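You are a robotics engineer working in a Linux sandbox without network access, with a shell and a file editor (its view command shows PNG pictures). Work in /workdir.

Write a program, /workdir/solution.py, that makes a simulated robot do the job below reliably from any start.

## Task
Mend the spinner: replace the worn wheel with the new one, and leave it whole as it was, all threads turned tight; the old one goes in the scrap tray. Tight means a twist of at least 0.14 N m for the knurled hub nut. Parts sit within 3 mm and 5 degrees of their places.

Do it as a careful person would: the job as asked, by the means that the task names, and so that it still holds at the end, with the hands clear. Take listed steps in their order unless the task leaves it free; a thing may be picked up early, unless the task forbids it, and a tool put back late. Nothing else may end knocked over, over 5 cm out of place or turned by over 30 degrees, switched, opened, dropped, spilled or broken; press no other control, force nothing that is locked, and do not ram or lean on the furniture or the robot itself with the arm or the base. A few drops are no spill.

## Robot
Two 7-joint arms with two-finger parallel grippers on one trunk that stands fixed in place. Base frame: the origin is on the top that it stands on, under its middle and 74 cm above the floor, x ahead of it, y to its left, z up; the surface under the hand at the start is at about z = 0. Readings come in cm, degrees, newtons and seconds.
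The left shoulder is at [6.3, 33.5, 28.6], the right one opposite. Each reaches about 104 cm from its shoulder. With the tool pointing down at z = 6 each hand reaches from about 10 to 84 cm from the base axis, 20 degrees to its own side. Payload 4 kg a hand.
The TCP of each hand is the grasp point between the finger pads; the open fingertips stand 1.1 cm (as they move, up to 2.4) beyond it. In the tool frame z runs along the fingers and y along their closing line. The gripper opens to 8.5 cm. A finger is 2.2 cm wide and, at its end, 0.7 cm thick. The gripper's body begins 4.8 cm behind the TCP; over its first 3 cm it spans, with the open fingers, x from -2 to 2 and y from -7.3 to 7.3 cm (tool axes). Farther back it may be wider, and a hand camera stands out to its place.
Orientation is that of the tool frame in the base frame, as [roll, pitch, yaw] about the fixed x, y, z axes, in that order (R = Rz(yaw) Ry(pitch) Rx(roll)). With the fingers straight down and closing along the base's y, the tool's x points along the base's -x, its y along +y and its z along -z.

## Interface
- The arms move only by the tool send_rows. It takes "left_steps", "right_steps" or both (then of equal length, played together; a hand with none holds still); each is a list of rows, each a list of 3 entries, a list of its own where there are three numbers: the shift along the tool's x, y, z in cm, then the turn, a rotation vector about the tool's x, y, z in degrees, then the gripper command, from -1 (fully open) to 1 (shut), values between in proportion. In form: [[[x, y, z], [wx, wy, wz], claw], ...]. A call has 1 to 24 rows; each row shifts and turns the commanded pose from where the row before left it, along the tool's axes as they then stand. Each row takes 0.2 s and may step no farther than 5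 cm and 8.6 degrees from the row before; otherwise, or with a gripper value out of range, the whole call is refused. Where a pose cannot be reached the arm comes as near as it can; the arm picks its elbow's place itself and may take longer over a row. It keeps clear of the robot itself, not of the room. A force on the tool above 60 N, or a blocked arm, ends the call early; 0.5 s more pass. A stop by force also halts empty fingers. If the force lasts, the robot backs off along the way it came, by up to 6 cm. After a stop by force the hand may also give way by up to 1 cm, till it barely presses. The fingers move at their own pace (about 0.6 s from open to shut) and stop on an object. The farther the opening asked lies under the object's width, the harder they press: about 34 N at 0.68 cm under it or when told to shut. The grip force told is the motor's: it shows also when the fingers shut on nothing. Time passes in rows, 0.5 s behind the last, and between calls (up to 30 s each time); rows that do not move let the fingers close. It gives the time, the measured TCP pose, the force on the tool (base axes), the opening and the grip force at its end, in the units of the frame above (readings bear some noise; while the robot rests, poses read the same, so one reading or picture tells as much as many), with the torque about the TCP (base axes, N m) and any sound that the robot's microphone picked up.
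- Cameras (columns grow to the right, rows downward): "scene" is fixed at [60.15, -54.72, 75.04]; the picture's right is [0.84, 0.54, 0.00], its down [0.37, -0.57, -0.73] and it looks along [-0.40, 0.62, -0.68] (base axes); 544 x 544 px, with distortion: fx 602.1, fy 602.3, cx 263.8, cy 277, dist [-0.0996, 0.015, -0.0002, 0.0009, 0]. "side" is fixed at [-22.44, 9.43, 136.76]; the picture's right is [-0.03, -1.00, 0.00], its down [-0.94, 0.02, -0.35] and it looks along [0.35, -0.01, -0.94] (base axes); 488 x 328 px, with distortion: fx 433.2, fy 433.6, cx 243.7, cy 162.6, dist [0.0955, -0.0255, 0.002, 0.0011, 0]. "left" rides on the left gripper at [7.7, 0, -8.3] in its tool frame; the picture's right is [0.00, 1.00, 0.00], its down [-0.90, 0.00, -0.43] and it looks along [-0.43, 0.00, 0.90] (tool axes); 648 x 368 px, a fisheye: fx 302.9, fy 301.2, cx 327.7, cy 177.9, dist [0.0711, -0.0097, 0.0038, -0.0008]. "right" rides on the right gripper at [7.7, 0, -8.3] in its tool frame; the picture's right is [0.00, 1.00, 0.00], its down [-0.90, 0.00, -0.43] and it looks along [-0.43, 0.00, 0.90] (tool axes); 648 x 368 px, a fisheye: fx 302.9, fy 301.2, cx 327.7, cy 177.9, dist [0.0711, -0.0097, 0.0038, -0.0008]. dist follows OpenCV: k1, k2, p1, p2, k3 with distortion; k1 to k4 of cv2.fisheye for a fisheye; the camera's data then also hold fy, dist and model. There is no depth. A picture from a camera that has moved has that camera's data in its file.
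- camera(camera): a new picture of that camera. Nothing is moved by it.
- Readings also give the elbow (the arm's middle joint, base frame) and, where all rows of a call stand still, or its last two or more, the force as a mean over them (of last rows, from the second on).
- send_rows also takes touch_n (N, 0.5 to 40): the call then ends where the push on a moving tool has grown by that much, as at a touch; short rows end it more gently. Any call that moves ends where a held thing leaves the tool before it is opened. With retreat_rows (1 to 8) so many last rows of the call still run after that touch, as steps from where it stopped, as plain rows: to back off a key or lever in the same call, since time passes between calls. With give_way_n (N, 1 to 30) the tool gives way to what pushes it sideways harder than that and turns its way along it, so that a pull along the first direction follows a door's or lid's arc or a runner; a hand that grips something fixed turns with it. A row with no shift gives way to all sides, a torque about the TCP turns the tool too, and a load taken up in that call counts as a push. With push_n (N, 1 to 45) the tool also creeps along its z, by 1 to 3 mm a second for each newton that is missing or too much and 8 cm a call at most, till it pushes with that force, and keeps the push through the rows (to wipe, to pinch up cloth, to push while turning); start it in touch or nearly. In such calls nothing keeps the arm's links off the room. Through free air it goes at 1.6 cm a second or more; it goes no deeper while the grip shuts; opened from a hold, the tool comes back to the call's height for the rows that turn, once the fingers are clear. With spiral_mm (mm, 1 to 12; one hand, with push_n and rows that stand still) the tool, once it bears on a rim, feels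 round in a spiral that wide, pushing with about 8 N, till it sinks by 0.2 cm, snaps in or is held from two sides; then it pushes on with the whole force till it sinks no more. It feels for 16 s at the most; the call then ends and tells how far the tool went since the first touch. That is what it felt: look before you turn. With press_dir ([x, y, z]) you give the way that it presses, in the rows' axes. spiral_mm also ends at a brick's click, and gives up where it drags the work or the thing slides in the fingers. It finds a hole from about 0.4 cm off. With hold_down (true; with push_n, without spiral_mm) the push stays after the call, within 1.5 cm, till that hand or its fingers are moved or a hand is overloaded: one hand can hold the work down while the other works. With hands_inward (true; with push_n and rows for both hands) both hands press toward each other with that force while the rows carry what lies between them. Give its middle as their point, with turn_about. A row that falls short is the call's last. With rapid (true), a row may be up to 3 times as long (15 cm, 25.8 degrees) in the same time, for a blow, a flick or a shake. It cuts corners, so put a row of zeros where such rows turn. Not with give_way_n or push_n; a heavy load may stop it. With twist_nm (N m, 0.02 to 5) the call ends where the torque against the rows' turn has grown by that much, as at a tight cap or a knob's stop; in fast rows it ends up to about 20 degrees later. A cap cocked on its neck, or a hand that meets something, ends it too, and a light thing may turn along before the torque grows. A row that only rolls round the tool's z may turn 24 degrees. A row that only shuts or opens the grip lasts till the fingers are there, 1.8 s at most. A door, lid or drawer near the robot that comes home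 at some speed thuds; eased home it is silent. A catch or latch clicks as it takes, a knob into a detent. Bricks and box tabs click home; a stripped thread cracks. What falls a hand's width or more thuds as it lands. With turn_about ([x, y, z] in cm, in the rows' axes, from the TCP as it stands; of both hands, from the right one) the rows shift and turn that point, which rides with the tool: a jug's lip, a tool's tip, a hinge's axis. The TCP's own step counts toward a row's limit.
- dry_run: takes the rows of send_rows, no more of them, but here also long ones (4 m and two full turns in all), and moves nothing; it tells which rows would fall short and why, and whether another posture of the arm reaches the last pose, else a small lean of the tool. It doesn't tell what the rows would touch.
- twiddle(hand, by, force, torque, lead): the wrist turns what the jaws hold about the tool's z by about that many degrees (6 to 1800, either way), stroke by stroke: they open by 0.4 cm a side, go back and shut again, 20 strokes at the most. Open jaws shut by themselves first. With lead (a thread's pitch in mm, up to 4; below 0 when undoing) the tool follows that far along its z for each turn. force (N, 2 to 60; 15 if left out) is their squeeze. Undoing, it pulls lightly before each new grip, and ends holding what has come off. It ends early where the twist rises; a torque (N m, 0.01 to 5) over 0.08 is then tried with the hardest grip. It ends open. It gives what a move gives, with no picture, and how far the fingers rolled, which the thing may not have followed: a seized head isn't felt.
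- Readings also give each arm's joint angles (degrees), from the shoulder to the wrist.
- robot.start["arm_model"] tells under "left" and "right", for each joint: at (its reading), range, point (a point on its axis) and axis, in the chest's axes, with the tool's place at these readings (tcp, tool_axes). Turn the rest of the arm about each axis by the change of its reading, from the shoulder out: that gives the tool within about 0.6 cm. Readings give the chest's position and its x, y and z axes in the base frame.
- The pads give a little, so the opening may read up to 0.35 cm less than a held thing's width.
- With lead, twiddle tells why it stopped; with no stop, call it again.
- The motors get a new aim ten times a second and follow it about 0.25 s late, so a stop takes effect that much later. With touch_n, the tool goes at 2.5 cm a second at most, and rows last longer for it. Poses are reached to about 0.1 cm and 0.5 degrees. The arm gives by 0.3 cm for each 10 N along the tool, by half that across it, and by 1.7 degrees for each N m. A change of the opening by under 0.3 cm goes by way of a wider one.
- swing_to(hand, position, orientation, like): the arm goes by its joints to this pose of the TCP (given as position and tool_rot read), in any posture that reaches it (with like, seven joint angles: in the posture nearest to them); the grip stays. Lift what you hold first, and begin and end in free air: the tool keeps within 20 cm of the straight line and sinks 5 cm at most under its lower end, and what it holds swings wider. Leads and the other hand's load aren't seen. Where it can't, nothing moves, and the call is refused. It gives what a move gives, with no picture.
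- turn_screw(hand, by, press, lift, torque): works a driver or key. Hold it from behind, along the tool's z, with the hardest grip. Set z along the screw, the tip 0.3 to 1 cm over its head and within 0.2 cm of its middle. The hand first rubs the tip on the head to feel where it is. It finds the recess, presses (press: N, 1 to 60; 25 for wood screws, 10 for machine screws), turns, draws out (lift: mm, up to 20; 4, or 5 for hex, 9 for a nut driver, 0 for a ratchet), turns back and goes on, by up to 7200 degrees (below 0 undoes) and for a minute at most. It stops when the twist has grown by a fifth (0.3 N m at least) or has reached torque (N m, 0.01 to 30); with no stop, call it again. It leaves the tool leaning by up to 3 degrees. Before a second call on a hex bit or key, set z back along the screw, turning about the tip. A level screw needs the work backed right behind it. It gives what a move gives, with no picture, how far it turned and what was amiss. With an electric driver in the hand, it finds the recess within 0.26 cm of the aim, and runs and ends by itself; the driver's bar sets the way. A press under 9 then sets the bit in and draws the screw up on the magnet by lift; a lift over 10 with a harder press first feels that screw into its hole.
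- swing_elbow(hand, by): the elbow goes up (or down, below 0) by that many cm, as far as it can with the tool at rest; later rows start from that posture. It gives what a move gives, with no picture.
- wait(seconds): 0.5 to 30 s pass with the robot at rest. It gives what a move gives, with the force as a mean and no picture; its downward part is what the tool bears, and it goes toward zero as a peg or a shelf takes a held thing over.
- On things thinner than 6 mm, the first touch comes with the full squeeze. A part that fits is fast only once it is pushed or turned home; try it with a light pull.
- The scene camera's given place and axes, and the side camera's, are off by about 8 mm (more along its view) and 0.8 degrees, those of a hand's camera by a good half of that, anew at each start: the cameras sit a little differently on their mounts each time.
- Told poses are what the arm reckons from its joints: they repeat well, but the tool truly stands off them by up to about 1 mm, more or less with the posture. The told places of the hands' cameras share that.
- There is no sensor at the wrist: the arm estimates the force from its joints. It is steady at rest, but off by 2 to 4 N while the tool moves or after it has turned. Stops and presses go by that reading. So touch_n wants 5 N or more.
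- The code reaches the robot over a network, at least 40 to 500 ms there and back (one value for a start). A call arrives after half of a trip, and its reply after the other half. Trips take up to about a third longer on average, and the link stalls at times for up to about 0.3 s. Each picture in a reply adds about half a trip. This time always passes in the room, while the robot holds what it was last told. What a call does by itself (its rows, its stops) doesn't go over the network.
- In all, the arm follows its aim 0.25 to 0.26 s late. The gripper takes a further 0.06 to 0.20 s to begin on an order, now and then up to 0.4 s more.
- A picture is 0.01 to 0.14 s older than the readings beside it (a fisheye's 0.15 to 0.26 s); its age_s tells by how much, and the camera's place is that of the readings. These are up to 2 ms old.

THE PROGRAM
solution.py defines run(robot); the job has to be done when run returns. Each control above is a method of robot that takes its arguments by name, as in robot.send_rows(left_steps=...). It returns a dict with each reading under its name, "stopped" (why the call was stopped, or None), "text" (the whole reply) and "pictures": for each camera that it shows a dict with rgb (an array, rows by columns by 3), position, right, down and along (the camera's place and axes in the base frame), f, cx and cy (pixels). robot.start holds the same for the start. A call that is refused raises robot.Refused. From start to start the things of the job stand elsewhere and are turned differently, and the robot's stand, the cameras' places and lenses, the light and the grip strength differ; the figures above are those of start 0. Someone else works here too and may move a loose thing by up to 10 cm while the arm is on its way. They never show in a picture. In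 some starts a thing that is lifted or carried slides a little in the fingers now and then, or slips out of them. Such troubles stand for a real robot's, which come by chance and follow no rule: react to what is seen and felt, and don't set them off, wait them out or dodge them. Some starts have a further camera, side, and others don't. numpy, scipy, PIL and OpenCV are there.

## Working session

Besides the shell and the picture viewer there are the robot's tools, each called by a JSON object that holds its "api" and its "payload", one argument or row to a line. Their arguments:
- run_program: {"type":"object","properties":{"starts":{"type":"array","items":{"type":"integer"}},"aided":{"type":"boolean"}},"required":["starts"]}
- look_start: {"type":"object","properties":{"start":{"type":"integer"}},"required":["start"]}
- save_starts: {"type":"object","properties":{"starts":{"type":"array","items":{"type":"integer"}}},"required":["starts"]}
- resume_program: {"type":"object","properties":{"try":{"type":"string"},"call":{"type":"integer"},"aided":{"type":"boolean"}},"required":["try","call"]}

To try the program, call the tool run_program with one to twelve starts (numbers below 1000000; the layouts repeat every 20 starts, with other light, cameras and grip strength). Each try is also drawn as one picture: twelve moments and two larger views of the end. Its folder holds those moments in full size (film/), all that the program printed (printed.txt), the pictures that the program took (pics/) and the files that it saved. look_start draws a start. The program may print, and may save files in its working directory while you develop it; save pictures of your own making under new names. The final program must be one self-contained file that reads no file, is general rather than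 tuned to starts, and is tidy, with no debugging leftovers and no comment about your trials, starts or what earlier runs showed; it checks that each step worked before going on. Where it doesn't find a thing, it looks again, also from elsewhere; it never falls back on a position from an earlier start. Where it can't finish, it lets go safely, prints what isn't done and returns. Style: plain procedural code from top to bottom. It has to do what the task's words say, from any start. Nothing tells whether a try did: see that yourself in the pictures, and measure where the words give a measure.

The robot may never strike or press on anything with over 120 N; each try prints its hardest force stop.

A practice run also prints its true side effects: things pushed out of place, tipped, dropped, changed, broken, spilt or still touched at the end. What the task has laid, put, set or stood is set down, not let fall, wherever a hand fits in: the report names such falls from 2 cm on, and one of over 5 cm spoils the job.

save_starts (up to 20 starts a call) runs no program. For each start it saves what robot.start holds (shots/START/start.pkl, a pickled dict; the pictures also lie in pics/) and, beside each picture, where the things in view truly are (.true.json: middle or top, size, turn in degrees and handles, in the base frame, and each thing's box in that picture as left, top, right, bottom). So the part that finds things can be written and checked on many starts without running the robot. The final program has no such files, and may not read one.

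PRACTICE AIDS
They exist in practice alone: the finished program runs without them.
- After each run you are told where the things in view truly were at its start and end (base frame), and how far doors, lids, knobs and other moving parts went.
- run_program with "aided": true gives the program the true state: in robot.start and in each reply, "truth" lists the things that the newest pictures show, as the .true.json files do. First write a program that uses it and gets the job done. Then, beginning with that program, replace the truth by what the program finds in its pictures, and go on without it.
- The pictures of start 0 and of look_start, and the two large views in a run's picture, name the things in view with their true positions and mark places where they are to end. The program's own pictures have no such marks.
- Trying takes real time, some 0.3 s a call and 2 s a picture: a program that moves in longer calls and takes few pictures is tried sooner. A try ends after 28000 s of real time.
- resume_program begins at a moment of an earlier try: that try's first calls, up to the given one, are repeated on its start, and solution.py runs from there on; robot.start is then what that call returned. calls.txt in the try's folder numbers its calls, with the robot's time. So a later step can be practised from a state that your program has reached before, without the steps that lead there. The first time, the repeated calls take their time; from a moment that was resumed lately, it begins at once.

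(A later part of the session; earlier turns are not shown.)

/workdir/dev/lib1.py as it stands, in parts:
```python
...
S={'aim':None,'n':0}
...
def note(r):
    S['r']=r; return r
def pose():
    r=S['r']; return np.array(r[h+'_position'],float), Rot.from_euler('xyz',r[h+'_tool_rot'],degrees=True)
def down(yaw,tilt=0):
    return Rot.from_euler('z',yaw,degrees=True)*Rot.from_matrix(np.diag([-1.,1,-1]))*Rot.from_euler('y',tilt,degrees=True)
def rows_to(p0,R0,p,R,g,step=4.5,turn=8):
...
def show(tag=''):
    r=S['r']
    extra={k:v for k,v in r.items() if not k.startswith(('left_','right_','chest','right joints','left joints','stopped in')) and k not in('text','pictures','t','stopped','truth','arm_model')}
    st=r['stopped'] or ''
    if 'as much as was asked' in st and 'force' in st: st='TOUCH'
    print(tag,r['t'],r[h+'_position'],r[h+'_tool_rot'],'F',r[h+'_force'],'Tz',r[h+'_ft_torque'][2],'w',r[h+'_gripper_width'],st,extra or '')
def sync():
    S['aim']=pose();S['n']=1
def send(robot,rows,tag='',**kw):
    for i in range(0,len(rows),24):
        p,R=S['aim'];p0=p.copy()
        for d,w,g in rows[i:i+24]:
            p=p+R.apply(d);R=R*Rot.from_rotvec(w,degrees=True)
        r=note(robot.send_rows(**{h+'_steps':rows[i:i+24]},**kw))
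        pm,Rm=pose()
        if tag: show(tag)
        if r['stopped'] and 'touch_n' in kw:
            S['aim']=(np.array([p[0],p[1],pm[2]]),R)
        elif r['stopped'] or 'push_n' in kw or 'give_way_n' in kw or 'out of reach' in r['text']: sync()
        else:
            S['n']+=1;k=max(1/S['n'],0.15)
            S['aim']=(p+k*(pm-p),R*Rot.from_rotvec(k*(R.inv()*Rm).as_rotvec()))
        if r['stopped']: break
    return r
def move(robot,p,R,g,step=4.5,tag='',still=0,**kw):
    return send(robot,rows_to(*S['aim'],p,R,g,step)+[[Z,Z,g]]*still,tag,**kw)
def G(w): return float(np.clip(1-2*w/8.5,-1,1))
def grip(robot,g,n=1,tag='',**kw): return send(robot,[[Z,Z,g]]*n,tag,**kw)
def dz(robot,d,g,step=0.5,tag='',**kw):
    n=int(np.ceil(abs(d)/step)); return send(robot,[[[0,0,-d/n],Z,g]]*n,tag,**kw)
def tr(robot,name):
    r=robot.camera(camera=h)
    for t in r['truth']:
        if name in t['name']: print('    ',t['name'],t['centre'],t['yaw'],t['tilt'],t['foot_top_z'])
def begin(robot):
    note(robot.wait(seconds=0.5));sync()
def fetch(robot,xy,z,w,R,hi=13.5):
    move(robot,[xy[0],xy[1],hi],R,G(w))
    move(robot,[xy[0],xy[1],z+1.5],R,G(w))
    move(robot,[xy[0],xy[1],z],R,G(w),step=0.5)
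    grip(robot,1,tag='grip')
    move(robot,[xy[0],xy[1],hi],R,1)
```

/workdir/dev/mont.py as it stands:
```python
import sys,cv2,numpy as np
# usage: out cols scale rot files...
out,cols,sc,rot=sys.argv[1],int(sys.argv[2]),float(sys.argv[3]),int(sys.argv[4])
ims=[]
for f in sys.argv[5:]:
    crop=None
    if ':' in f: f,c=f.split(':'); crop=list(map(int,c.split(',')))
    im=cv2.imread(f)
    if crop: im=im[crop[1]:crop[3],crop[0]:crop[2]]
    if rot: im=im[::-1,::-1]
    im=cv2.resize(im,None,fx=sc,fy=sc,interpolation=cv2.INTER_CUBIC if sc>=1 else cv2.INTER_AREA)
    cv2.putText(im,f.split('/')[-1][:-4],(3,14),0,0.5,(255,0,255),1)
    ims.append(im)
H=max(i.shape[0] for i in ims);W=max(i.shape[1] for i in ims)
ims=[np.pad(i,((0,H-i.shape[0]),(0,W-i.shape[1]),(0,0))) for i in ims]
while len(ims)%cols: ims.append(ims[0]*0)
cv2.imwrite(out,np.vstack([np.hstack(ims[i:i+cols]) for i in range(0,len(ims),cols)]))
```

```bash
cd /workdir; python3 - <<'E'
import pickle
for s in range(20):
    d=pickle.load(open(f'shots/{s}/start.pkl','rb'))
    print(s,d['left_joint angles'],d['right_joint angles'])
s=open('dev/lib1.py').read()
s=s.replace("S['aim']=pose();S['n']=1","S['aim']=pose();S['n']=0").replace("if tag: show(tag)","if tag or 'out of reach' in r['text']: show(tag)").replace("0.15)","0.3)")
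open('dev/lib1.py','w').write(s)
E
cat dev/lib1.py > solution.py; cat >> solution.py <<'E'
def run(robot):
    begin(robot); R=down(-90); c=np.array([17.,7,0])
    r=note(robot.swing_to(hand='left',position=[32,43,52],orientation=[180,0,180],like=[-20,0,0,65,0,115,-110]))
    print(r['t'],r['left_position'],r['left_joint angles'],r['left_elbow'])
    for yaw in (0,-30,-60,-90,-120,-150,-180,-210):
        p0,R0=S['aim'];R1=down(yaw)
        rows=rows_to(p0,R0,[15.9,26,13],R1,G(7.5),100,170)+rows_to(np.array([15.9,26,13]),R1,[15.9,26,2.4],R1,G(7.5),100,170)
        r=robot.dry_run(right_steps=rows); print(yaw,{k:v for k,v in r.items() if k not in('truth','text')})
    Rw=down(-200)
    move(robot,c+[3,5,14],Rw,-1)
    fetch(robot,[15.9,26],2.4,7.5,Rw)
    move(robot,c+[3,5,14],Rw,1)
    move(robot,c+[0,0,13],R,1)
    for off in ([.2,0],[0,0]):
        print('wheel',off)
        move(robot,c+[*off,11.5],R,1)
        move(robot,c+[*off,6.9],R,1,step=.4,tag='in',touch_n=6)
        tr(robot,'new')
        if pose()[0][2]>7.4: grip(robot,1,2,'spiral',push_n=8,spiral_mm=4)
        if off!=[0,0]: dz(robot,4,1)
    grip(robot,G(7.5)); dz(robot,6,G(7.5),2);tr(robot,'new')
    fetch(robot,[19.07,-5.02],3.65,3.4,R)
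    move(robot,c+[0,0,13.5],R,1)
    for off in ([.2,0],[0,0]):
        print('bush',off)
        move(robot,c+[*off,12.8],R,1)
        move(robot,c+[*off,9.1],R,1,step=.25,tag='in',touch_n=6)
        tr(robot,'bush')
        for i in range(3):
            if pose()[0][2]>9.6: grip(robot,1,2,'spiral',push_n=8,spiral_mm=4)
        if off!=[0,0]: dz(robot,13-pose()[0][2],1)
    grip(robot,G(3.4)); dz(robot,4,G(3.4),2);tr(robot,'bush')
    R2=down(-180)
    fetch(robot,[24,-5],2.55,3.6,R2)
    R0=down(0)
    move(robot,c+[0,0,13.5],R,1);move(robot,c+[0,0,13.5],R0,1)
    for off in ([.2,0],[0,.15],[0,0]):
        print('nut',off)
        move(robot,c+[*off,11.6],R0,1)
        move(robot,c+[*off,10.4],R0,1,step=.1,tag='in',touch_n=6)
        tr(robot,'nut')
        grip(robot,1,2,'spiral',push_n=8,spiral_mm=4)
        tr(robot,'nut')
        if off!=[0,0]: dz(robot,12-pose()[0][2],1,tag='up')
    for i in range(3):
        send(robot,[[Z,Z,1]]+[[Z,[0,0,24],1]]*8,'turn',push_n=5,twist_nm=0.5)
        tr(robot,'nut')
        dz(robot,.25,1,tag='pull')
        send(robot,[[[0,0,0.25],Z,1],[Z,Z,G(3.6)]]+[[Z,[0,0,-24],G(3.6)]]*8,'back')
    for i in range(8):
        send(robot,[[Z,Z,1]]+[[Z,[0,0,24],1]]*8,'turn',twist_nm=0.5)
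        if S['r']['stopped']: break
        send(robot,[[[0,0,0.0667],Z,1],[Z,Z,G(3.6)]]+[[Z,[0,0,-24],G(3.6)]]*8)
    tr(robot,'nut')
    for i in range(2):
        r=note(robot.twiddle(hand=h,by=720,lead=1.25,force=20,torque=0.25));sync()
        show('twiddle');tr(robot,'nut')
E
```

```text
0 [30.8, 36.8, 68.7, 80.6, -34.1, 85.2, -143.5] [10.9, 28.0, -41.5, 66.3, 18.1, 91.8, 131.7]
1 [22.2, 24.7, -20.7, 65.0, 8.5, 91.7, 139.1] [122.1, -28.8, 76.1, 96.5, 27.9, 90.9, 132.5]
2 [11.8, 19.6, 42.7, 85.9, -13.4, 79.7, -148.3] [48.6, 23.2, 0.9, 79.8, -0.4, 77.0, 132.3]
3 [29.1, -0.4, 0.3, 93.5, -0.1, 86.9, 150.9] [21.6, 9.2, -18.0, 83.6, 2.8, 87.6, 140.5]
4 [22.7, 23.9, 39.4, 85.6, -15.4, 76.0, -162.0] [26.7, 12.7, -15.7, 87.1, 3.6, 80.7, 137.5]
5 [-32.1, 7.2, -51.4, 94.7, 5.7, 80.8, 159.9] [32.5, 15.8, -11.6, 88.5, 3.4, 76.0, 135.4]
6 [19.4, 1.2, -11.0, 92.7, 0.3, 86.1, 149.6] [-31.0, 21.3, -72.4, 86.3, 20.3, 87.1, 138.8]
7 [18.5, 2.0, -12.6, 94.2, 0.5, 83.9, 148.8] [26.2, 12.9, -16.1, 88.5, 3.6, 79.1, 137.3]
8 [41.7, 38.2, -11.7, 43.1, 7.3, 99.1, 130.2] [13.1, 18.0, 49.2, 87.8, -13.7, 80.5, -143.1]
9 [14.8, 17.3, 34.7, 85.4, -9.9, 80.4, -159.7] [19.8, 22.7, -20.2, 72.1, 7.7, 86.4, 141.1]
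10 [-56.8, 37.5, -92.1, 98.6, 37.6, 84.4, 139.9] [9.9, 23.0, -31.1, 80.7, 11.9, 79.5, 138.9]
11 [1.9, 11.4, -23.9, 86.6, 4.6, 83.0, 154.1] [-10.1, 18.6, -45.7, 90.2, 13.6, 76.9, 142.9]
12 [-7.5, 18.9, -22.6, 91.3, 7.5, 71.2, 163.4] [-17.2, 15.1, -50.2, 85.1, 11.6, 85.0, 147.1]
13 [23.7, 30.0, 52.3, 77.3, -23.5, 83.7, -152.8] [24.1, 11.9, -18.4, 82.0, 3.8, 86.7, 137.6]
14 [-6.9, 14.6, -36.4, 92.2, 8.9, 76.1, 149.3] [-29.6, 21.8, -71.7, 86.7, 20.8, 86.3, 137.9]
15 [-28.5, 26.3, -62.0, 78.7, 23.0, 88.4, 148.5] [-4.4, 18.9, -41.6, 85.1, 12.6, 80.7, 142.4]
16 [-2.9, 11.6, -29.6, 85.8, 5.7, 84.1, 153.1] [0.4, 21.4, -36.8, 90.7, 13.3, 72.4, 140.7]
17 [-10.7, 11.3, -37.9, 83.0, 6.9, 88.1, 153.1] [-5.9, 19.1, -42.5, 87.8, 13.1, 78.1, 142.3]
18 [2.1, 17.0, 31.6, 80.3, -8.9, 85.1, -150.8] [51.6, 23.2, 4.7, 75.6, -1.9, 81.2, 133.1]
19 [2.3, 13.1, -25.9, 85.6, 5.6, 82.7, 151.6] [2.1, 22.5, -37.1, 88.3, 13.9, 73.8, 139.0]
```

{"api": "resume_program", "payload": {
  "try": "005_start0",
  "call": 140,
  "aided": true
}}

```text
start 0: the program ran to its end; ended at 524 s after 103 calls; force stops 0; side effects: none; picture: runs/007_start0/film.png
truly, at the start (base frame, cm): new wheel middle [15.9, 26.0, 1.0], turned 94.0 degrees; hub cap middle [17.0, 7.0, 8.0], turned -90.0 degrees; worn wheel middle [17.0, 7.0, 5.8], turned -90.0 degrees; scrap tray top [22.0, -20.0, 0.4], turned -90.0 degrees; leaflet middle [51.2, -1.1, 13.3], turned -91.0 degrees; scrap tray middle [22.0, -20.0, 1.3], turned -90.0 degrees
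truly, at the end (base frame, cm): new wheel middle [17.0, 7.0, 5.8], turned -156.0 degrees; brass axle bush middle [17.0, 7.0, 6.7], turned -89.0 degrees; knurled hub nut middle [18.0, -4.2, 0.5], turned -56.0 degrees; hub cap middle [28.5, -4.9, 1.1], turned -90.0 degrees; worn wheel middle [31.9, 22.1, 1.0], turned -90.0 degrees; scrap tray top [22.0, -20.0, 0.4], turned -90.0 degrees; scrap tray middle [22.0, -20.0, 1.3], turned -90.0 degrees; leaflet middle [51.2, -1.1, 13.3], turned -91.0 degrees
.2 [17.17, 7.28, 11.12] [179.8, -0.4, -179.9] F [-3.0, 0.8, 8.1] Tz -0.2 w 0.0  {'the right tool went since the first touch': [0.14, 0.32, 0.0]}
     knurled hub nut [18.0, -4.2, 0.5] -56.0 0 [0.0, 1.0]
turn 352.1 [17.49, 7.07, 11.12] [179.9, 0.1, -12.1] F [-2.4, -9.7, 5.3] Tz 0.07 w 0.0  
     knurled hub nut [18.0, -4.2, 0.5] -56.0 0 [0.0, 1.0]
pull 353.0 [17.5, 7.06, 11.12] [179.9, 0.0, -11.9] F [-2.0, -7.7, -1.8] Tz 0.01 w 0.0  
back 357.1 [17.44, 7.11, 10.85] [-179.9, -0.1, -179.8] F [-0.2, -1.1, -1.0] Tz -0.15 w 3.59  
turn 360.6 [17.38, 7.09, 11.12] [180.0, 0.0, 131.7] F [0.1, -3.9, -1.0] Tz 0.14 w 0.0 stopped in row 4 (right hand): the held thing left the tool; the commanded pose is now the measured one 
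     knurled hub nut [18.0, -4.2, 0.5] -56.0 0 [0.0, 1.0]
pull 361.6 [17.39, 7.03, 11.35] [-180.0, 0.0, 131.6] F [-0.2, -3.7, -2.0] Tz -0.17 w 0.0  
back 366.6 [17.26, 6.96, 11.07] [180.0, 0.2, -38.7] F [1.7, 4.9, -0.5] Tz -0.03 w 3.59  
turn 372.7 [17.23, 6.95, 11.1] [179.9, 0.1, 129.2] F [-0.8, -4.1, 5.4] Tz 0.07 w 0.0  
     knurled hub nut [18.0, -4.2, 0.5] -56.0 0 [0.0, 1.0]
pull 373.6 [17.22, 6.95, 11.11] [179.9, 0.1, 129.2] F [-0.6, -2.7, 0.0] Tz -0.1 w 0.0  
back 378.7 [17.21, 6.99, 10.84] [179.8, 0.4, -38.9] F [2.7, 4.0, 1.0] Tz -0.14 w 3.59  
turn 384.8 [17.23, 6.8, 10.85] [-179.7, 0.2, 129.6] F [-6.6, -10.1, -1.7] Tz 0.22 w 0.76  
turn 392.4 [17.13, 6.86, 10.74] [180.0, -0.3, 129.5] F [-5.3, -9.9, -0.8] Tz -0.11 w 0.76  
turn 401.9 [17.17, 6.82, 10.74] [180.0, 0.2, 129.2] F [-5.1, -9.9, -2.4] Tz 0.3 w 0.76  
turn 410.8 [17.18, 6.81, 10.63] [-179.8, 0.1, 129.6] F [-6.2, -12.0, -1.2] Tz 0.24 w 0.76  
turn 420.5 [17.23, 6.77, 10.55] [-179.8, -0.1, 129.5] F [-4.6, -11.0, -1.8] Tz 0.2 w 0.76  
turn 430.4 [17.2, 6.79, 10.49] [-179.7, 0.0, 129.5] F [-7.2, -13.2, -2.0] Tz 0.28 w 0.76  
turn 438.5 [17.18, 6.81, 10.4] [-179.8, -0.3, 129.5] F [-5.3, -9.3, -1.1] Tz 0.16 w 0.76  
turn 449.2 [17.2, 6.8, 10.37] [-179.7, 0.1, 129.4] F [-4.0, -10.9, -0.5] Tz 0.37 w 0.76  
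     knurled hub nut [18.0, -4.2, 0.5] -56.0 0 [0.0, 1.0]
twiddle 513.4 [17.09, 6.91, 10.34] [180.0, -0.2, 114.7] F [-2.3, -8.4, -1.2] Tz -0.09 w 1.45  {'fingers rolled': 559.0, 'strokes': 6}
     knurled hub nut [18.0, -4.2, 0.5] -56.0 0 [0.0, 1.0]
twiddle 524.0 [17.06, 6.89, 10.33] [180.0, -0.3, 113.4] F [-2.9, -8.7, -2.1] Tz -0.01 w 1.45 the twist at the wrist rose to the torque asked for {'fingers rolled': 2.0, 'strokes': 2}
     knurled hub nut [18.0, -4.2, 0.5] -56.0 0 [0.0, 1.0]
```

```bash
cd /workdir; sed 's/stopped in row . (right hand): //; s/; the commanded pose is now the measured one//; s/the right tool went since the first touch/went/' runs/007_start0/printed.txt | cut -c1-420 | head -52
```

```text
213.8 [32.02, 43.0, 51.98] [-42.5, -0.8, -20.4, 67.8, -0.4, 113.1, -158.0] [4.99, 32.88, 70.7]
0 {'stopped': None, 'right hand would fall short': 'row 1, 2 (row 1: the arm would meet the other arm; short by 3.8 cm and 23.0 degrees; no clear posture reaches the last pose from here; it does with the tool turned by [0.0, 15.0, 0.0] degrees about the base axes)', 'pictures': {}}
-30 {'stopped': None, 'right hand would fall short': 'row 1, 2 (row 1: the arm would meet the other arm; short by 5.1 cm and 20.0 degrees; no clear posture reaches the last pose from here; it does with the tool turned by [-8.0, 29.0, 0.0] degrees about the base axes)', 'pictures': {}}
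-60 {'stopped': None, 'right hand would fall short': 'row 1, 2 (row 1: the arm would meet the other arm; short by 4.0 cm and 8.0 degrees; no clear posture reaches the last pose from here; it does with the tool turned by [-8.0, 13.0, 0.0] degrees about the base axes)', 'pictures': {}}
-90 {'stopped': None, 'right hand would fall short': 'row 1, 2 (row 1: the arm would meet the other arm; short by 3.3 cm and 0.0 degrees; no clear posture reaches the last pose from here; it does with the tool turned by [0.0, 15.0, 0.0] degrees about the base axes)', 'pictures': {}}
-120 {'stopped': None, 'right hand would fall short': "row 1, 2 (row 1: the arm would meet the robot's body; short by 1.3 cm and 3.0 degrees; no clear posture reaches the last pose from here; it does with the tool turned by [7.0, 13.0, 0.0] degrees about the base axes)", 'pictures': {}}
-150 {'stopped': None, 'right hand would fall short': "row 1, 2 (row 1: the arm would meet the robot's body; short by 1.4 cm and 6.0 degrees; no clear posture reaches the last pose from here; it does with the tool turned by [13.0, 8.0, 0.0] degrees about the base axes)", 'pictures': {}}
-180 {'stopped': None, 'every row is in reach': '', 'pictures': {}}
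-210 {'stopped': None, 'every row is in reach': '', 'pictures': {}}
grip 223.4 [15.92, 25.98, 2.33] [-180.0, 0.2, -20.1] F [-0.7, -0.8, -0.1] Tz 0.14 w 5.61  
wheel [0.2, 0]
in 233.3 [17.04, 7.05, 7.13] [179.9, 0.0, 90.2] F [-1.3, 0.3, -0.2] Tz 0.02 w 5.61 TOUCH 
     new wheel [17.0, 7.0, 5.8] -156.0 0 [4.8, 6.8]
wheel [0, 0]
in 239.7 [16.99, 7.06, 7.12] [179.9, 0.1, 90.1] F [-0.4, 0.0, 2.2] Tz 0.08 w 5.61 TOUCH 
     new wheel [17.0, 7.0, 5.8] -156.0 0 [4.8, 6.8]
     new wheel [17.0, 7.0, 5.8] -156.0 0 [4.8, 6.8]
grip 246.6 [19.08, -5.04, 3.69] [180.0, 0.1, 89.7] F [-0.8, -0.5, 1.9] Tz 0.21 w 2.08  
bush [0.2, 0]
in 251.1 [17.3, 7.01, 12.41] [-180.0, 0.1, 89.8] F [0.6, -0.2, 1.7] Tz -0.05 w 2.08 TOUCH 
     brass axle bush [17.3, 7.1, 9.6] -90.0 0 [8.7, 10.5]
spiral 257.2 [17.04, 6.92, 9.48] [179.9, -0.1, 89.8] F [0.3, -1.4, 1.4] Tz 0.17 w 2.08 it sank and bears again, or is held from two sides {'went': [-0.26, -0.09, -2.93]}
bush [0, 0]
in 262.4 [16.98, 6.99, 11.29] [179.9, -0.1, 89.8] F [0.7, -0.9, 1.8] Tz 0.1 w 2.08 TOUCH 
     brass axle bush [17.0, 7.1, 8.5] -90.0 0 [7.6, 9.4]
spiral 267.5 [17.08, 6.88, 9.47] [-179.9, -0.8, 90.2] F [0.5, -0.4, 3.1] Tz 0.03 w 2.08 it sank and bears again, or is held from two sides {'went': [0.09, -0.11, -1.83]}
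     brass axle bush [17.0, 7.0, 6.7] -89.0 0 [5.8, 7.6]
grip 276.2 [23.99, -4.94, 2.53] [180.0, 0.2, 0.1] F [0.6, -1.7, 2.0] Tz -0.06 w 0.0  
nut [0.2, 0]
in 286.4 [17.2, 7.03, 11.13] [-180.0, 0.1, -180.0] F [0.2, -0.4, 1.2] Tz 0.01 w 0.0 TOUCH 
     knurled hub nut [18.0, -4.2, 0.5] -56.0 0 [0.0, 1.0]
spiral 303.7 [17.06, 7.32, 11.12] [-179.8, 0.2, 179.9] F [1.8, -4.7, 9.5] Tz 0.01 w 0.0  {'went': [-0.15, 0.29, 0.0]}
     knurled hub nut [18.0, -4.2, 0.5] -56.0 0 [0.0, 1.0]
up 304.8 [17.0, 7.4, 11.6] [-179.8, 0.2, 179.9] F [0.6, -0.5, -0.8] Tz 0.14 w 0.0  
nut [0, 0.15]
in 308.0 [17.01, 7.09, 11.12] [179.8, -0.1, 179.9] F [0.0, -0.8, 1.2] Tz 0.14 w 0.0 TOUCH 
     knurled hub nut [18.0, -4.2, 0.5] -56.0 0 [0.0, 1.0]
spiral 325.1 [17.01, 7.22, 11.11] [179.9, 0.1, 179.9] F [0.6, -4.4, 8.1] Tz -0.06 w 0.0  {'went': [0.0, 0.1, 0.0]}
     knurled hub nut [18.0, -4.2, 0.5] -56.0 0 [0.0, 1.0]
up 326.1 [16.97, 7.3, 11.68] [179.7, -0.1, 179.9] F [-0.1, -0.8, 0.3] Tz -0.13 w 0.0  
nut [0, 0]
in 329.2 [17.04, 6.97, 11.12] [-179.9, -0.1, -180.0] F [0.6, -1.3, 0.7] Tz -0.27 w 0.0 TOUCH 
     knurled hub nut [18.0, -4.2, 0.5] -56.0 0 [0.0, 1.0]
spiral 346.2 [17.17, 7.28, 11.12] [179.8, -0.4, -179.9] F [-3.0, 0.8, 8.1] Tz -0.2 w 0.0  {'went': [0.14, 0.32, 0.0]}
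     knurled hub nut [18.0, -4.2, 0.5] -56.0 0 [0.0, 1.0]
turn 352.1 [17.49, 7.07, 11.12] [179.9, 0.1, -12.1] F [-2.4, -9.7, 5.3] Tz 0.07 w 0.0  
     knurled hub nut [18.0, -4.2, 0.5] -56.0 0 [0.0, 1.0]
pull 353.0 [17.5, 7.06, 11.12] [179.9, 0.0, -11.9] F [-2.0, -7.7, -1.8] Tz 0.01 w 0.0  
back 357.1 [17.44, 7.11, 10.85] [-179.9, -0.1, -179.8] F [-0.2, -1.1, -1.0] Tz -0.15 w 3.59  
turn 360.6 [17.38, 7.09, 11.12] [180.0, 0.0, 131.7] F [0.1, -3.9, -1.0] Tz 0.14 w 0.0 the held thing left the tool 
     knurled hub nut [18.0, -4.2, 0.5] -56.0 0 [0.0, 1.0]
pull 361.6 [17.39, 7.03, 11.35] [-180.0, 0.0, 131.6] F [-0.2, -3.7, -2.0] Tz -0.17 w 0.0  
```

```bash
cd /workdir; sed -n 172,196p runs/007_start0/calls.txt | tr '\n' ';'; P=runs/007_start0/pics; ls $P | grep png | tr '\n' ' '; ls runs/007_start0/film | tr '\n' ' '; python3 dev/mont.py pics/a.png 2 1 1 $(ls $P/*right.png | sed -n '5,8p')
```

```text
172 246.6 s send_rows;173 247.8 s send_rows;174 248.9 s send_rows;175 249.7 s send_rows;176 251.1 s send_rows;177 251.1 s camera;178 257.2 s send_rows;179 259.4 s send_rows;180 260.2 s send_rows;181 262.4 s send_rows;182 262.4 s camera;183 267.5 s send_rows;184 268.6 s send_rows;185 269.6 s send_rows;186 269.7 s camera;187 272.7 s send_rows;188 273.9 s send_rows;189 275.1 s send_rows;190 276.2 s send_rows;191 277.4 s send_rows;192 280.4 s send_rows;193 283.4 s send_rows;194 284.1 s send_rows;195 286.4 s send_rows;196 286.4 s camera;194_right.png 198_right.png 202_right.png 211_right.png 217_right.png 221_right.png 232_right.png 235_right.png 239_right.png 242_right.png 246_right.png 249_right.png 251_right.png 255_right.png 260_right.png 282_right.png 285_right.png 287_right.png 00_206s.png 01_218s.png 02_242s.png 03_257s.png 04_273s.png 05_304s.png 06_346s.png 07_367s.png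 08_389s.png 09_411s.png 10_513s.png 11_524s.png 
```

View /workdir/pics/a.png

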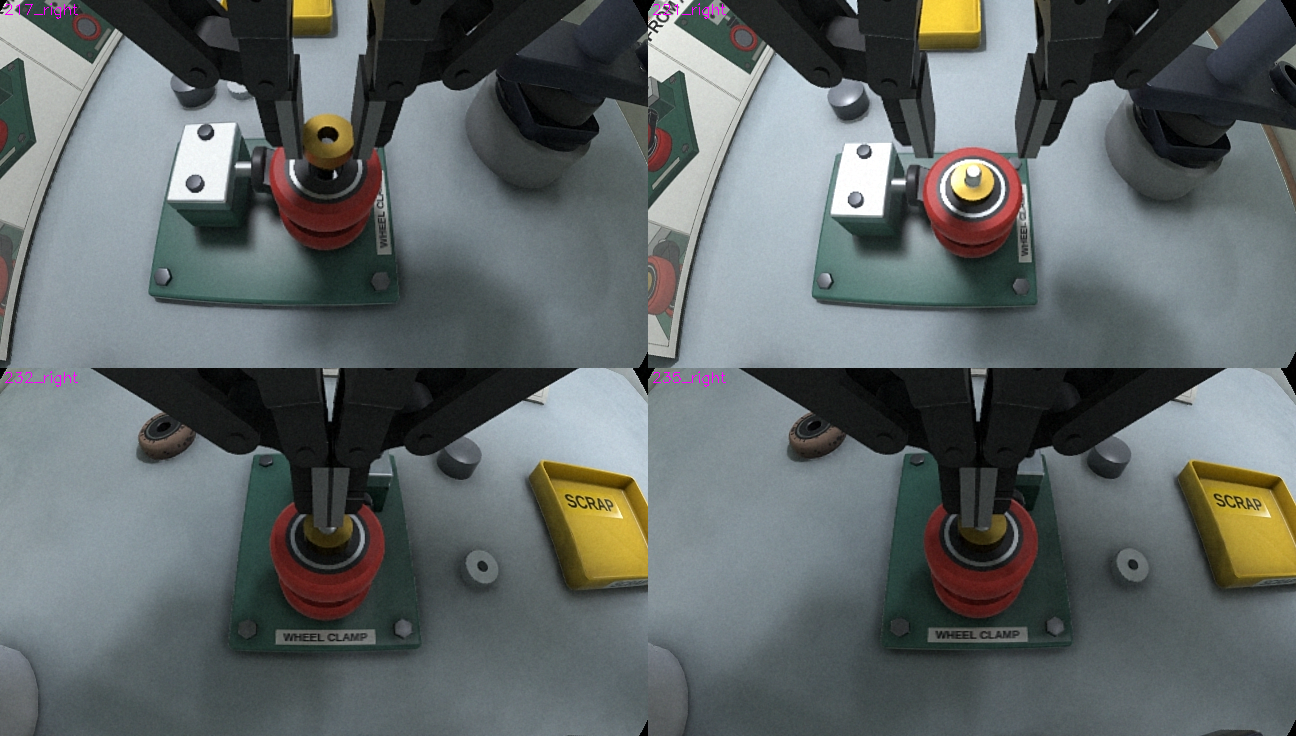

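```bash
cd /workdir; cat >> dev/lib1.py <<'E'
def where(robot,name):
    return [t['centre'] for t in robot.camera(camera=h)['truth'] if name in t['name']][0]
def fetch2(robot,name,z,w,R,hi=13.5):
    for i in range(3):
        xy=where(robot,name)
        if i and np.hypot(*(pose()[0]-xy)[:2])<0.3: break
        move(robot,[xy[0],xy[1],hi],R,G(w))
        move(robot,[xy[0],xy[1],z+3],R,G(w))
    move(robot,[xy[0],xy[1],z],R,G(w),step=1)
    grip(robot,1,tag='grip')
    assert S['r']['right_gripper_width']>1
    move(robot,[xy[0],xy[1],hi],R,1)
E
cat dev/lib1.py > solution.py; cat >> solution.py <<'E'
def run(robot):
    begin(robot); R=down(-90); c=np.array([17.,7,0])
    fetch2(robot,'nut',2.55,3.6,down(-180))
    R0=down(6)
    move(robot,c+[0,0,13.5],R,1);move(robot,c+[0,0,13.5],R0,1)
    for off in ([.2,0],[0,.15],[0,0]):
        print('nut',off)
        move(robot,c+[*off,11.6],R0,1)
        move(robot,c+[*off,10.4],R0,1,step=.1,tag='in',touch_n=6)
        tr(robot,'nut')
        grip(robot,1,2,'spiral',push_n=8,spiral_mm=4)
        tr(robot,'nut')
        if off!=[0,0]: dz(robot,12-pose()[0][2],1,tag='up')
    for i in range(3):
        send(robot,[[Z,Z,1]]+[[Z,[0,0,24],1]]*8,'turn',push_n=5,twist_nm=0.5)
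        tr(robot,'nut')
        dz(robot,.25,1,tag='pull')
        send(robot,[[[0,0,0.25],Z,1],[Z,Z,G(3.6)]]+[[Z,[0,0,-24],G(3.6)]]*8,'back')
    for i in range(7):
        send(robot,[[Z,Z,1]]+[[Z,[0,0,24],1]]*8,'turn',twist_nm=0.5)
        if S['r']['stopped']: break
        send(robot,[[[0,0,0.0667],Z,1],[Z,Z,G(3.6)]]+[[Z,[0,0,-24],G(3.6)]]*8)
    tr(robot,'nut')
    for i in range(2):
        r=note(robot.twiddle(hand=h,by=720,lead=1.25,force=20,torque=0.25));sync()
        show('twiddle');tr(robot,'nut')
    dz(robot,4,G(4),2)
    move(robot,c+[0,0,14],R,G(4))
    fetch2(robot,'cap',2.65,5,R)
    move(robot,c+[0,0,13.5],R,1)
    for off in ([.25,0],[0,0]):
        print('cap',off)
        move(robot,c+[*off,11.9],R,1)
        move(robot,c+[*off,9.3],R,1,step=.2,tag='in',touch_n=6)
        tr(robot,'cap')
        grip(robot,1,2,'spiral',push_n=15,spiral_mm=4)
        tr(robot,'cap')
        dz(robot,.12,1,tag='pull');dz(robot,.12,1,tag='pull')
        if off!=[0,0]: dz(robot,12-pose()[0][2],1,tag='up')
    move(robot,c+[*off,8.9],R,1,step=.1,tag='in',touch_n=18)
    grip(robot,G(5));dz(robot,4,G(5),2);tr(robot,'cap')
E
```

```text
(no output)
```

{"api": "resume_program", "payload": {
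  "try": "007_start0",
  "call": 186,
  "aided": true
}}

```text
start 0: the program ran to its end; ended at 475 s after 87 calls; force stops 0; side effects: none; picture: runs/008_start0/film.png
truly, at the start (base frame, cm): new wheel middle [15.9, 26.0, 1.0], turned 94.0 degrees; hub cap middle [17.0, 7.0, 8.0], turned -90.0 degrees; worn wheel middle [17.0, 7.0, 5.8], turned -90.0 degrees; scrap tray top [22.0, -20.0, 0.4], turned -90.0 degrees; leaflet middle [51.2, -1.1, 13.3], turned -91.0 degrees; scrap tray middle [22.0, -20.0, 1.3], turned -90.0 degrees
truly, at the end (base frame, cm): new wheel middle [17.0, 7.0, 5.8], turned -156.0 degrees; brass axle bush middle [17.0, 7.0, 6.7], turned -89.0 degrees; knurled hub nut middle [17.0, 7.0, 8.1], turned 139.0 degrees; hub cap middle [17.0, 7.0, 8.0], turned -92.0 degrees; worn wheel middle [31.9, 22.1, 1.0], turned -90.0 degrees; scrap tray top [22.0, -20.0, 0.4], turned -90.0 degrees; scrap tray middle [22.0, -20.0, 1.3], turned -90.0 degrees; leaflet middle [51.2, -1.1, 13.3], turned -91.0 degrees
-0.5, -8.0, -2.0] Tz -0.07 w 2.56  
turn 382.2 [17.03, 7.02, 9.76] [-179.3, 0.0, -6.4] F [-1.3, -5.7, -2.3] Tz 0.08 w 2.56  
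turn 389.0 [17.0, 7.01, 9.68] [-179.5, -0.1, -6.6] F [-1.4, -7.0, -2.5] Tz 0.19 w 2.52  
turn 395.9 [16.98, 7.02, 9.61] [-179.3, -0.2, -6.5] F [-0.1, -6.9, -0.8] Tz -0.05 w 2.6  
     knurled hub nut [17.0, 7.0, 8.2] 24.0 0 [7.7, 8.7]
twiddle 418.4 [17.03, 7.01, 9.52] [-179.6, -0.2, 1.1] F [-2.8, -6.7, -1.8] Tz -0.1 w 3.8 the twist at the wrist rose to the torque asked for {'fingers rolled': 222.0, 'strokes': 3}
     knurled hub nut [17.0, 7.0, 8.1] 139.0 0 [7.6, 8.6]
twiddle 429.9 [16.96, 7.0, 9.52] [-179.8, -0.1, 1.0] F [-2.3, -5.8, -2.1] Tz -0.02 w 3.8 the twist at the wrist rose to the torque asked for {'fingers rolled': 0.0, 'strokes': 2}
     knurled hub nut [17.0, 7.0, 8.1] 139.0 0 [7.6, 8.6]
grip 442.6 [34.56, -5.64, 2.61] [-180.0, 0.0, 89.9] F [-2.0, -5.5, -0.9] Tz -0.08 w 3.59  
cap [0.25, 0]
in 448.1 [17.25, 6.91, 11.23] [180.0, 0.1, 90.2] F [-0.5, 0.5, -0.4] Tz 0.05 w 3.59 TOUCH 
     hub cap [17.2, 6.9, 9.8] -91.0 0 [8.6, 10.9]
spiral 453.3 [17.01, 6.99, 9.48] [180.0, 0.0, 90.2] F [-0.9, -0.1, -1.2] Tz 0.09 w 3.59 stopped in row 2 (right hand): it sank and bears again, or is held from two sides; the commanded pose is now the measured one {'the right tool went since the first touch': [-0.24, 0.06, -1.73], 'heard': 'snap'}
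     hub cap [17.0, 7.0, 8.0] -91.0 0 [6.9, 9.1]
pull 454.1 [17.01, 6.99, 9.48] [180.0, 0.0, 90.2] F [-1.0, 0.5, -4.2] Tz 0.14 w 3.59  
pull 454.9 [17.01, 6.99, 9.48] [180.0, 0.0, 90.2] F [-1.2, 0.9, -7.9] Tz 0.08 w 3.59  
up 456.7 [17.01, 7.0, 12.27] [-179.9, 0.0, 90.2] F [-0.2, -0.6, -2.6] Tz -0.05 w 3.59  {'heard': 'pop'}
cap [0, 0]
in 461.1 [17.01, 7.04, 9.61] [-179.9, 0.0, 90.2] F [-0.4, 0.1, 0.8] Tz -0.07 w 3.59 TOUCH 
     hub cap [17.0, 7.0, 8.1] -91.0 0 [7.0, 9.3]
spiral 468.6 [17.0, 7.0, 9.48] [179.7, 0.2, 89.7] F [0.1, -0.3, 0.6] Tz -0.05 w 3.59 stopped in row 2 (right hand): it sank and bears again, or is held from two sides; the commanded pose is now the measured one {'the right tool went since the first touch': [0.0, -0.04, -0.1], 'heard': 'snap'}
     hub cap [17.0, 7.0, 8.0] -92.0 0 [6.9, 9.1]
pull 469.5 [17.0, 7.0, 9.48] [179.7, 0.2, 89.7] F [0.5, 0.6, -2.6] Tz 0.01 w 3.59  
pull 470.2 [17.0, 7.0, 9.48] [179.7, 0.2, 89.7] F [0.1, 0.9, -5.7] Tz 0.01 w 3.59  
in 472.2 [17.0, 7.0, 9.48] [179.7, 0.2, 89.7] F [-0.2, -3.0, 8.6] Tz 0.08 w 3.59  
     hub cap [17.0, 7.0, 8.0] -92.0 0 [6.9, 9.1]
```

```bash
cd /workdir; sed 's/stopped in row . (right hand): //; s/; the commanded pose is now the measured one//; s/the right tool went since the first touch/went/' runs/008_start0/printed.txt | cut -c1-260 | head -42
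```

```text
grip 277.5 [24.01, -5.02, 2.57] [179.9, 0.1, 0.3] F [0.1, -1.3, 1.7] Tz -0.02 w 2.52  
nut [0.2, 0]
in 287.5 [17.09, 7.02, 11.16] [179.9, -0.3, -173.7] F [-2.2, -1.0, -0.7] Tz 0.18 w 2.52 TOUCH 
     knurled hub nut [17.0, 7.0, 9.1] 141.0 0 [8.6, 9.6]
spiral 294.1 [17.04, 6.98, 10.99] [179.1, 0.8, -174.1] F [0.0, 0.2, -1.8] Tz 0.28 w 2.52 it sank and bears again, or is held from two sides {'went': [-0.06, -0.04, 0.03]}
     knurled hub nut [17.0, 7.0, 8.9] 140.0 1 [8.4, 9.4]
up 295.4 [17.02, 6.93, 12.0] [179.1, 0.7, -174.0] F [0.1, -0.4, -1.4] Tz 0.08 w 2.52  
nut [0, 0.15]
in 298.3 [16.98, 7.03, 11.17] [-180.0, 0.1, -174.0] F [0.4, 0.1, -1.5] Tz -0.11 w 2.52 TOUCH 
     knurled hub nut [17.0, 7.0, 9.1] 140.0 0 [8.6, 9.6]
spiral 305.1 [17.04, 6.96, 11.01] [179.0, 0.0, -174.0] F [0.6, 0.1, -0.8] Tz 0.19 w 2.52 it sank and bears again, or is held from two sides {'went': [0.03, -0.11, 0.02]}
     knurled hub nut [17.0, 7.0, 8.9] 140.0 1 [8.4, 9.4]
up 306.2 [17.07, 6.9, 11.98] [179.0, 0.0, -174.0] F [0.6, -0.3, -2.0] Tz 0.25 w 2.52  
nut [0, 0]
in 309.5 [17.0, 7.01, 11.01] [-179.9, 0.1, -174.0] F [-0.9, -0.6, 0.1] Tz -0.12 w 2.52 TOUCH 
     knurled hub nut [17.0, 7.0, 8.9] 140.0 0 [8.4, 9.4]
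spiral 315.9 [17.0, 6.98, 10.96] [179.2, 0.3, -174.4] F [-1.0, -0.6, 0.9] Tz -0.16 w 2.52 it sank and bears again, or is held from two sides {'went': [-0.01, -0.04, -0.05]}
     knurled hub nut [17.0, 7.0, 8.9] 140.0 0 [8.4, 9.4]
turn 321.8 [17.0, 6.98, 10.86] [-179.2, -0.3, -6.4] F [-3.7, -7.4, 4.1] Tz -0.15 w 2.52  
     knurled hub nut [17.0, 7.0, 8.8] -52.0 0 [8.3, 9.3]
pull 322.6 [17.0, 6.98, 10.86] [-179.3, -0.3, -6.3] F [-3.2, -5.6, -3.1] Tz -0.13 w 2.52  
back 326.7 [17.07, 7.07, 10.7] [179.1, 0.0, -174.3] F [-1.2, 0.6, 1.1] Tz -0.05 w 3.63  
turn 333.2 [17.04, 7.0, 10.62] [-179.3, -0.2, -6.4] F [-3.9, -6.9, 3.8] Tz -0.18 w 2.6  
     knurled hub nut [17.0, 7.0, 8.8] 117.0 0 [8.3, 9.3]
pull 334.1 [17.04, 7.0, 10.62] [-179.4, -0.2, -6.4] F [-3.1, -6.4, 0.4] Tz -0.23 w 2.6  
back 338.3 [17.01, 6.99, 10.39] [179.1, 0.2, -174.3] F [-1.7, -0.1, 1.1] Tz -0.12 w 3.59  
turn 344.6 [17.06, 6.99, 10.28] [-179.3, 0.0, -6.4] F [-3.6, -7.0, 4.0] Tz -0.06 w 2.56  
     knurled hub nut [17.0, 7.0, 8.7] -77.0 0 [8.2, 9.2]
pull 345.5 [17.06, 6.99, 10.28] [-179.3, 0.0, -6.3] F [-3.0, -5.4, -1.2] Tz -0.1 w 2.56  
back 349.6 [17.02, 7.03, 10.08] [179.1, 0.1, -174.2] F [0.0, 0.4, 0.3] Tz -0.17 w 3.59  
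turn 354.3 [17.04, 7.0, 9.97] [-179.3, -0.1, -6.2] F [-2.7, -5.9, -2.3] Tz 0.07 w 2.52  
turn 361.7 [17.02, 7.0, 9.92] [-179.4, -0.1, -6.5] F [-1.5, -7.3, -1.3] Tz -0.11 w 2.6  
turn 368.4 [16.97, 7.03, 9.89] [-179.3, 0.0, -6.5] F [-0.4, -7.1, -1.4] Tz -0.15 w 2.52  
turn 375.1 [17.03, 7.0, 9.82] [-179.5, -0.1, -6.3] F [-0.5, -8.0, -2.0] Tz -0.07 w 2.56  
turn 382.2 [17.03, 7.02, 9.76] [-179.3, 0.0, -6.4] F [-1.3, -5.7, -2.3] Tz 0.08 w 2.56  
turn 389.0 [17.0, 7.01, 9.68] [-179.5, -0.1, -6.6] F [-1.4, -7.0, -2.5] Tz 0.19 w 2.52  
turn 395.9 [16.98, 7.02, 9.61] [-179.3, -0.2, -6.5] F [-0.1, -6.9, -0.8] Tz -0.05 w 2.6  
     knurled hub nut [17.0, 7.0, 8.2] 24.0 0 [7.7, 8.7]
twiddle 418.4 [17.03, 7.01, 9.52] [-179.6, -0.2, 1.1] F [-2.8, -6.7, -1.8] Tz -0.1 w 3.8 the twist at the wrist rose to the torque asked for {'fingers rolled': 222.0, 'strokes': 3}
     knurled hub nut [17.0, 7.0, 8.1] 139.0 0 [7.6, 8.6]
twiddle 429.9 [16.96, 7.0, 9.52] [-179.8, -0.1, 1.0] F [-2.3, -5.8, -2.1] Tz -0.02 w 3.8 the twist at the wrist rose to the torque asked for {'fingers rolled': 0.0, 'strokes': 2}
     knurled hub nut [17.0, 7.0, 8.1] 139.0 0 [7.6, 8.6]
```

```bash
cd /workdir; cat dev/lib1.py > solution.py; cat >> solution.py <<'E'
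def probe(robot,tag):
    T=[robot.wait(seconds=0.5)['right_ft_torque'][2] for i in range(4)]
    r=S['r']
    n=[t for t in r['truth'] if 'nut' in t['name']]
    print(tag,r['right_tool_rot'][2],'Tz',T,round(np.mean(T),2),'w',r['right_gripper_width'],n[0]['yaw'] if n else None,r.get('heard',''),r['stopped'] or '')
def run(robot):
    begin(robot); R=down(-90); c=np.array([17.,7,0])
    move(robot,c+[0,0,10.05],R,G(3.6),step=1)
    robot.camera(camera=h)
    for a in (3,3,-3,-3):
        send(robot,[[Z,[0,0,a],G(3.6)]]);probe(robot,f'free {a}')
    grip(robot,1);probe(robot,'grip')
    for a in (-3,-3,-10,-20,-20,10,10,10,10,5,5,5,5,5,5,5,5,5,5,5,5,10,10,10,10,20):
        send(robot,[[Z,[0,0,a],1]]);probe(robot,f'turn {a}')
    tr(robot,'nut')
    grip(robot,G(3.6))
E
```

```text
(no output)
```

{"api": "resume_program", "payload": {
  "try": "003_start0",
  "call": 44,
  "aided": true
}}

```text
start 0: the program ran to its end; ended at 218 s after 160 calls; force stops 0; side effects: none; picture: runs/009_start0/film.png
truly, at the start (base frame, cm): new wheel middle [15.9, 26.0, 1.0], turned 94.0 degrees; hub cap middle [17.0, 7.0, 8.0], turned -90.0 degrees; worn wheel middle [17.0, 7.0, 5.8], turned -90.0 degrees; scrap tray top [22.0, -20.0, 0.4], turned -90.0 degrees; leaflet middle [51.2, -1.1, 13.3], turned -91.0 degrees; scrap tray middle [22.0, -20.0, 1.3], turned -90.0 degrees
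truly, at the end (base frame, cm): new wheel middle [15.9, 26.0, 1.0], turned 94.0 degrees; brass axle bush middle [17.0, 7.0, 6.7], turned -90.0 degrees; knurled hub nut middle [17.0, 7.0, 8.1], turned -90.0 degrees; hub cap middle [28.1, -5.0, 1.1], turned -90.0 degrees; worn wheel middle [17.0, 7.0, 5.8], turned -90.0 degrees; scrap tray top [22.0, -20.0, 0.4], turned -90.0 degrees; scrap tray middle [22.0, -20.0, 1.3], turned -90.0 degrees; leaflet middle [51.2, -1.1, 13.3], turned -91.0 degrees
free 3 87.1 Tz [0.11, 0.13, 0.16, 0.13] 0.13 w 3.57 -90.0  
free 3 84.4 Tz [-0.03, 0.01, 0.04, 0.12] 0.04 w 3.57 -90.0  
free -3 87.0 Tz [0.02, 0.11, 0.1, 0.05] 0.07 w 3.57 -90.0  
free -3 90.2 Tz [-0.01, -0.05, 0.02, -0.04] -0.02 w 3.57 -90.0  
grip 90.2 Tz [0.09, 0.06, 0.06, 0.02] 0.06 w 2.6 -90.0  
turn -3 92.7 Tz [-0.08, -0.04, -0.05, -0.04] -0.05 w 2.6 -87.0  
turn -3 95.7 Tz [-0.11, 0.03, 0.11, 0.15] 0.04 w 2.6 -85.0  
turn -10 106.0 Tz [0.08, 0.14, 0.22, 0.29] 0.18 w 2.56 -85.0  
turn -20 126.3 Tz [-0.1, -0.06, -0.04, -0.02] -0.06 w 2.52 -68.0  
turn -20 145.9 Tz [-0.04, 0.01, -0.03, -0.06] -0.03 w 2.52 -49.0  
turn 10 136.4 Tz [0.0, -0.08, -0.06, -0.07] -0.05 w 2.52 -58.0  
turn 10 126.5 Tz [0.21, 0.19, 0.2, 0.18] 0.2 w 2.52 -68.0  
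turn 10 116.7 Tz [0.25, 0.23, 0.12, -0.01] 0.15 w 2.52 -78.0  
turn 10 106.8 Tz [0.31, 0.28, 0.27, 0.26] 0.28 w 2.52 -87.0  
turn 5 101.7 Tz [0.31, 0.37, 0.25, 0.35] 0.32 w 2.52 -90.0  
turn 5 96.8 Tz [0.31, 0.31, 0.22, 0.12] 0.24 w 2.56 -90.0  
turn 5 91.6 Tz [0.34, 0.18, 0.15, 0.15] 0.2 w 2.6 -90.0  
turn 5 86.5 Tz [0.2, 0.2, 0.19, 0.21] 0.2 w 2.6 -90.0  
turn 5 81.6 Tz [0.13, 0.08, 0.14, 0.01] 0.09 w 2.56 -90.0  
turn 5 76.6 Tz [0.18, 0.14, 0.19, 0.15] 0.16 w 2.52 -90.0  
turn 5 71.7 Tz [0.45, 0.4, 0.28, 0.11] 0.31 w 2.52 -90.0  
turn 5 66.8 Tz [0.38, 0.35, 0.31, 0.29] 0.33 w 2.56 -90.0  
turn 5 61.8 Tz [0.31, 0.34, 0.3, 0.26] 0.3 w 2.6 -90.0  
turn 5 56.7 Tz [0.34, 0.34, 0.3, 0.31] 0.32 w 2.6 -90.0  
turn 5 51.5 Tz [0.16, 0.18, 0.19, 0.15] 0.17 w 2.56 -90.0  
turn 5 46.6 Tz [0.1, 0.08, 0.09, 0.1] 0.09 w 2.52 -90.0  
turn 10 36.9 Tz [0.35, 0.32, 0.38, 0.37] 0.36 w 2.56 -90.0  
turn 10 26.5 Tz [0.25, 0.26, 0.25, 0.27] 0.26 w 2.6 -90.0  
turn 10 16.5 Tz [0.05, 0.05, 0.01, -0.03] 0.02 w 2.52 -90.0  
turn 10 6.9 Tz [0.26, 0.32, 0.34, 0.36] 0.32 w 2.56 -90.0  
turn 20 -13.8 Tz [-0.07, -0.06, -0.07, -0.05] -0.06 w 2.52 -90.0  
     knurled hub nut [17.0, 7.0, 8.1] -90.0 0 [7.6, 8.6]
```

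```bash
cd /workdir; cat dev/lib1.py > solution.py; cat >> solution.py <<'E'
def shot(robot,name):
    r=robot.camera(camera=h)
    pickle.dump(dict(pic=r['pictures'][h],truth=r.get('truth'),last={k:v for k,v in S['r'].items() if k!='pictures'}),open(name+'.pkl','wb'))
def campose(c,R): return np.array(c)-R.apply([7.7,0,-8.3])
def run(robot):
    s=robot.start
    c=np.array([t for t in s['truth'] if t['name']=='hub cap'][0]['centre'])*[1,1,0]
    robot.send_rows(**{k+'_steps':[[[0,0,-(42-s[k+'_position'][2])/4],Z,-1]]*4 for k in('left','right')})
    r=note(robot.swing_to(hand='left',position=[32,43,52],orientation=[180,0,180],like=[-20,0,0,65,0,115,s['left_joint angles'][6]]))
    print(r['t'],r['left_position'],r['left_joint angles'],r['left_elbow'])
    R=down(0,25);p=campose([32,0,49],R)
    r=note(robot.swing_to(hand='right',position=p.tolist(),orientation=R.as_euler('xyz',degrees=True).tolist(),like=[35,25,-10,55,-15,110,130]));sync()
    print(r['t'],r['right_position'],r['right_joint angles'],r['right_elbow'])
    shot(robot,'over0')
    R=down(-90);move(robot,c+[0,-4,22],R,-1,tag='a');shot(robot,'cap0')
    move(robot,c+[5,0,12],R,-1);shot(robot,'cap1')
    move(robot,c+[0,0,11],down(-30),-1);shot(robot,'cap2')
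    print(S['r']['right_joint angles'])
    move(robot,c+[0,0,11],down(-120),-1);shot(robot,'cap3')
    move(robot,c+[0,0,11],down(-210),-1);shot(robot,'cap4')
    print(S['r']['right_joint angles'])
    move(robot,c+[0,0,14],down(-222),-1)
    grip(robot,1,tag='shut');print(S['r']['right_gripper_force'])
E
```

```text
(no output)
```

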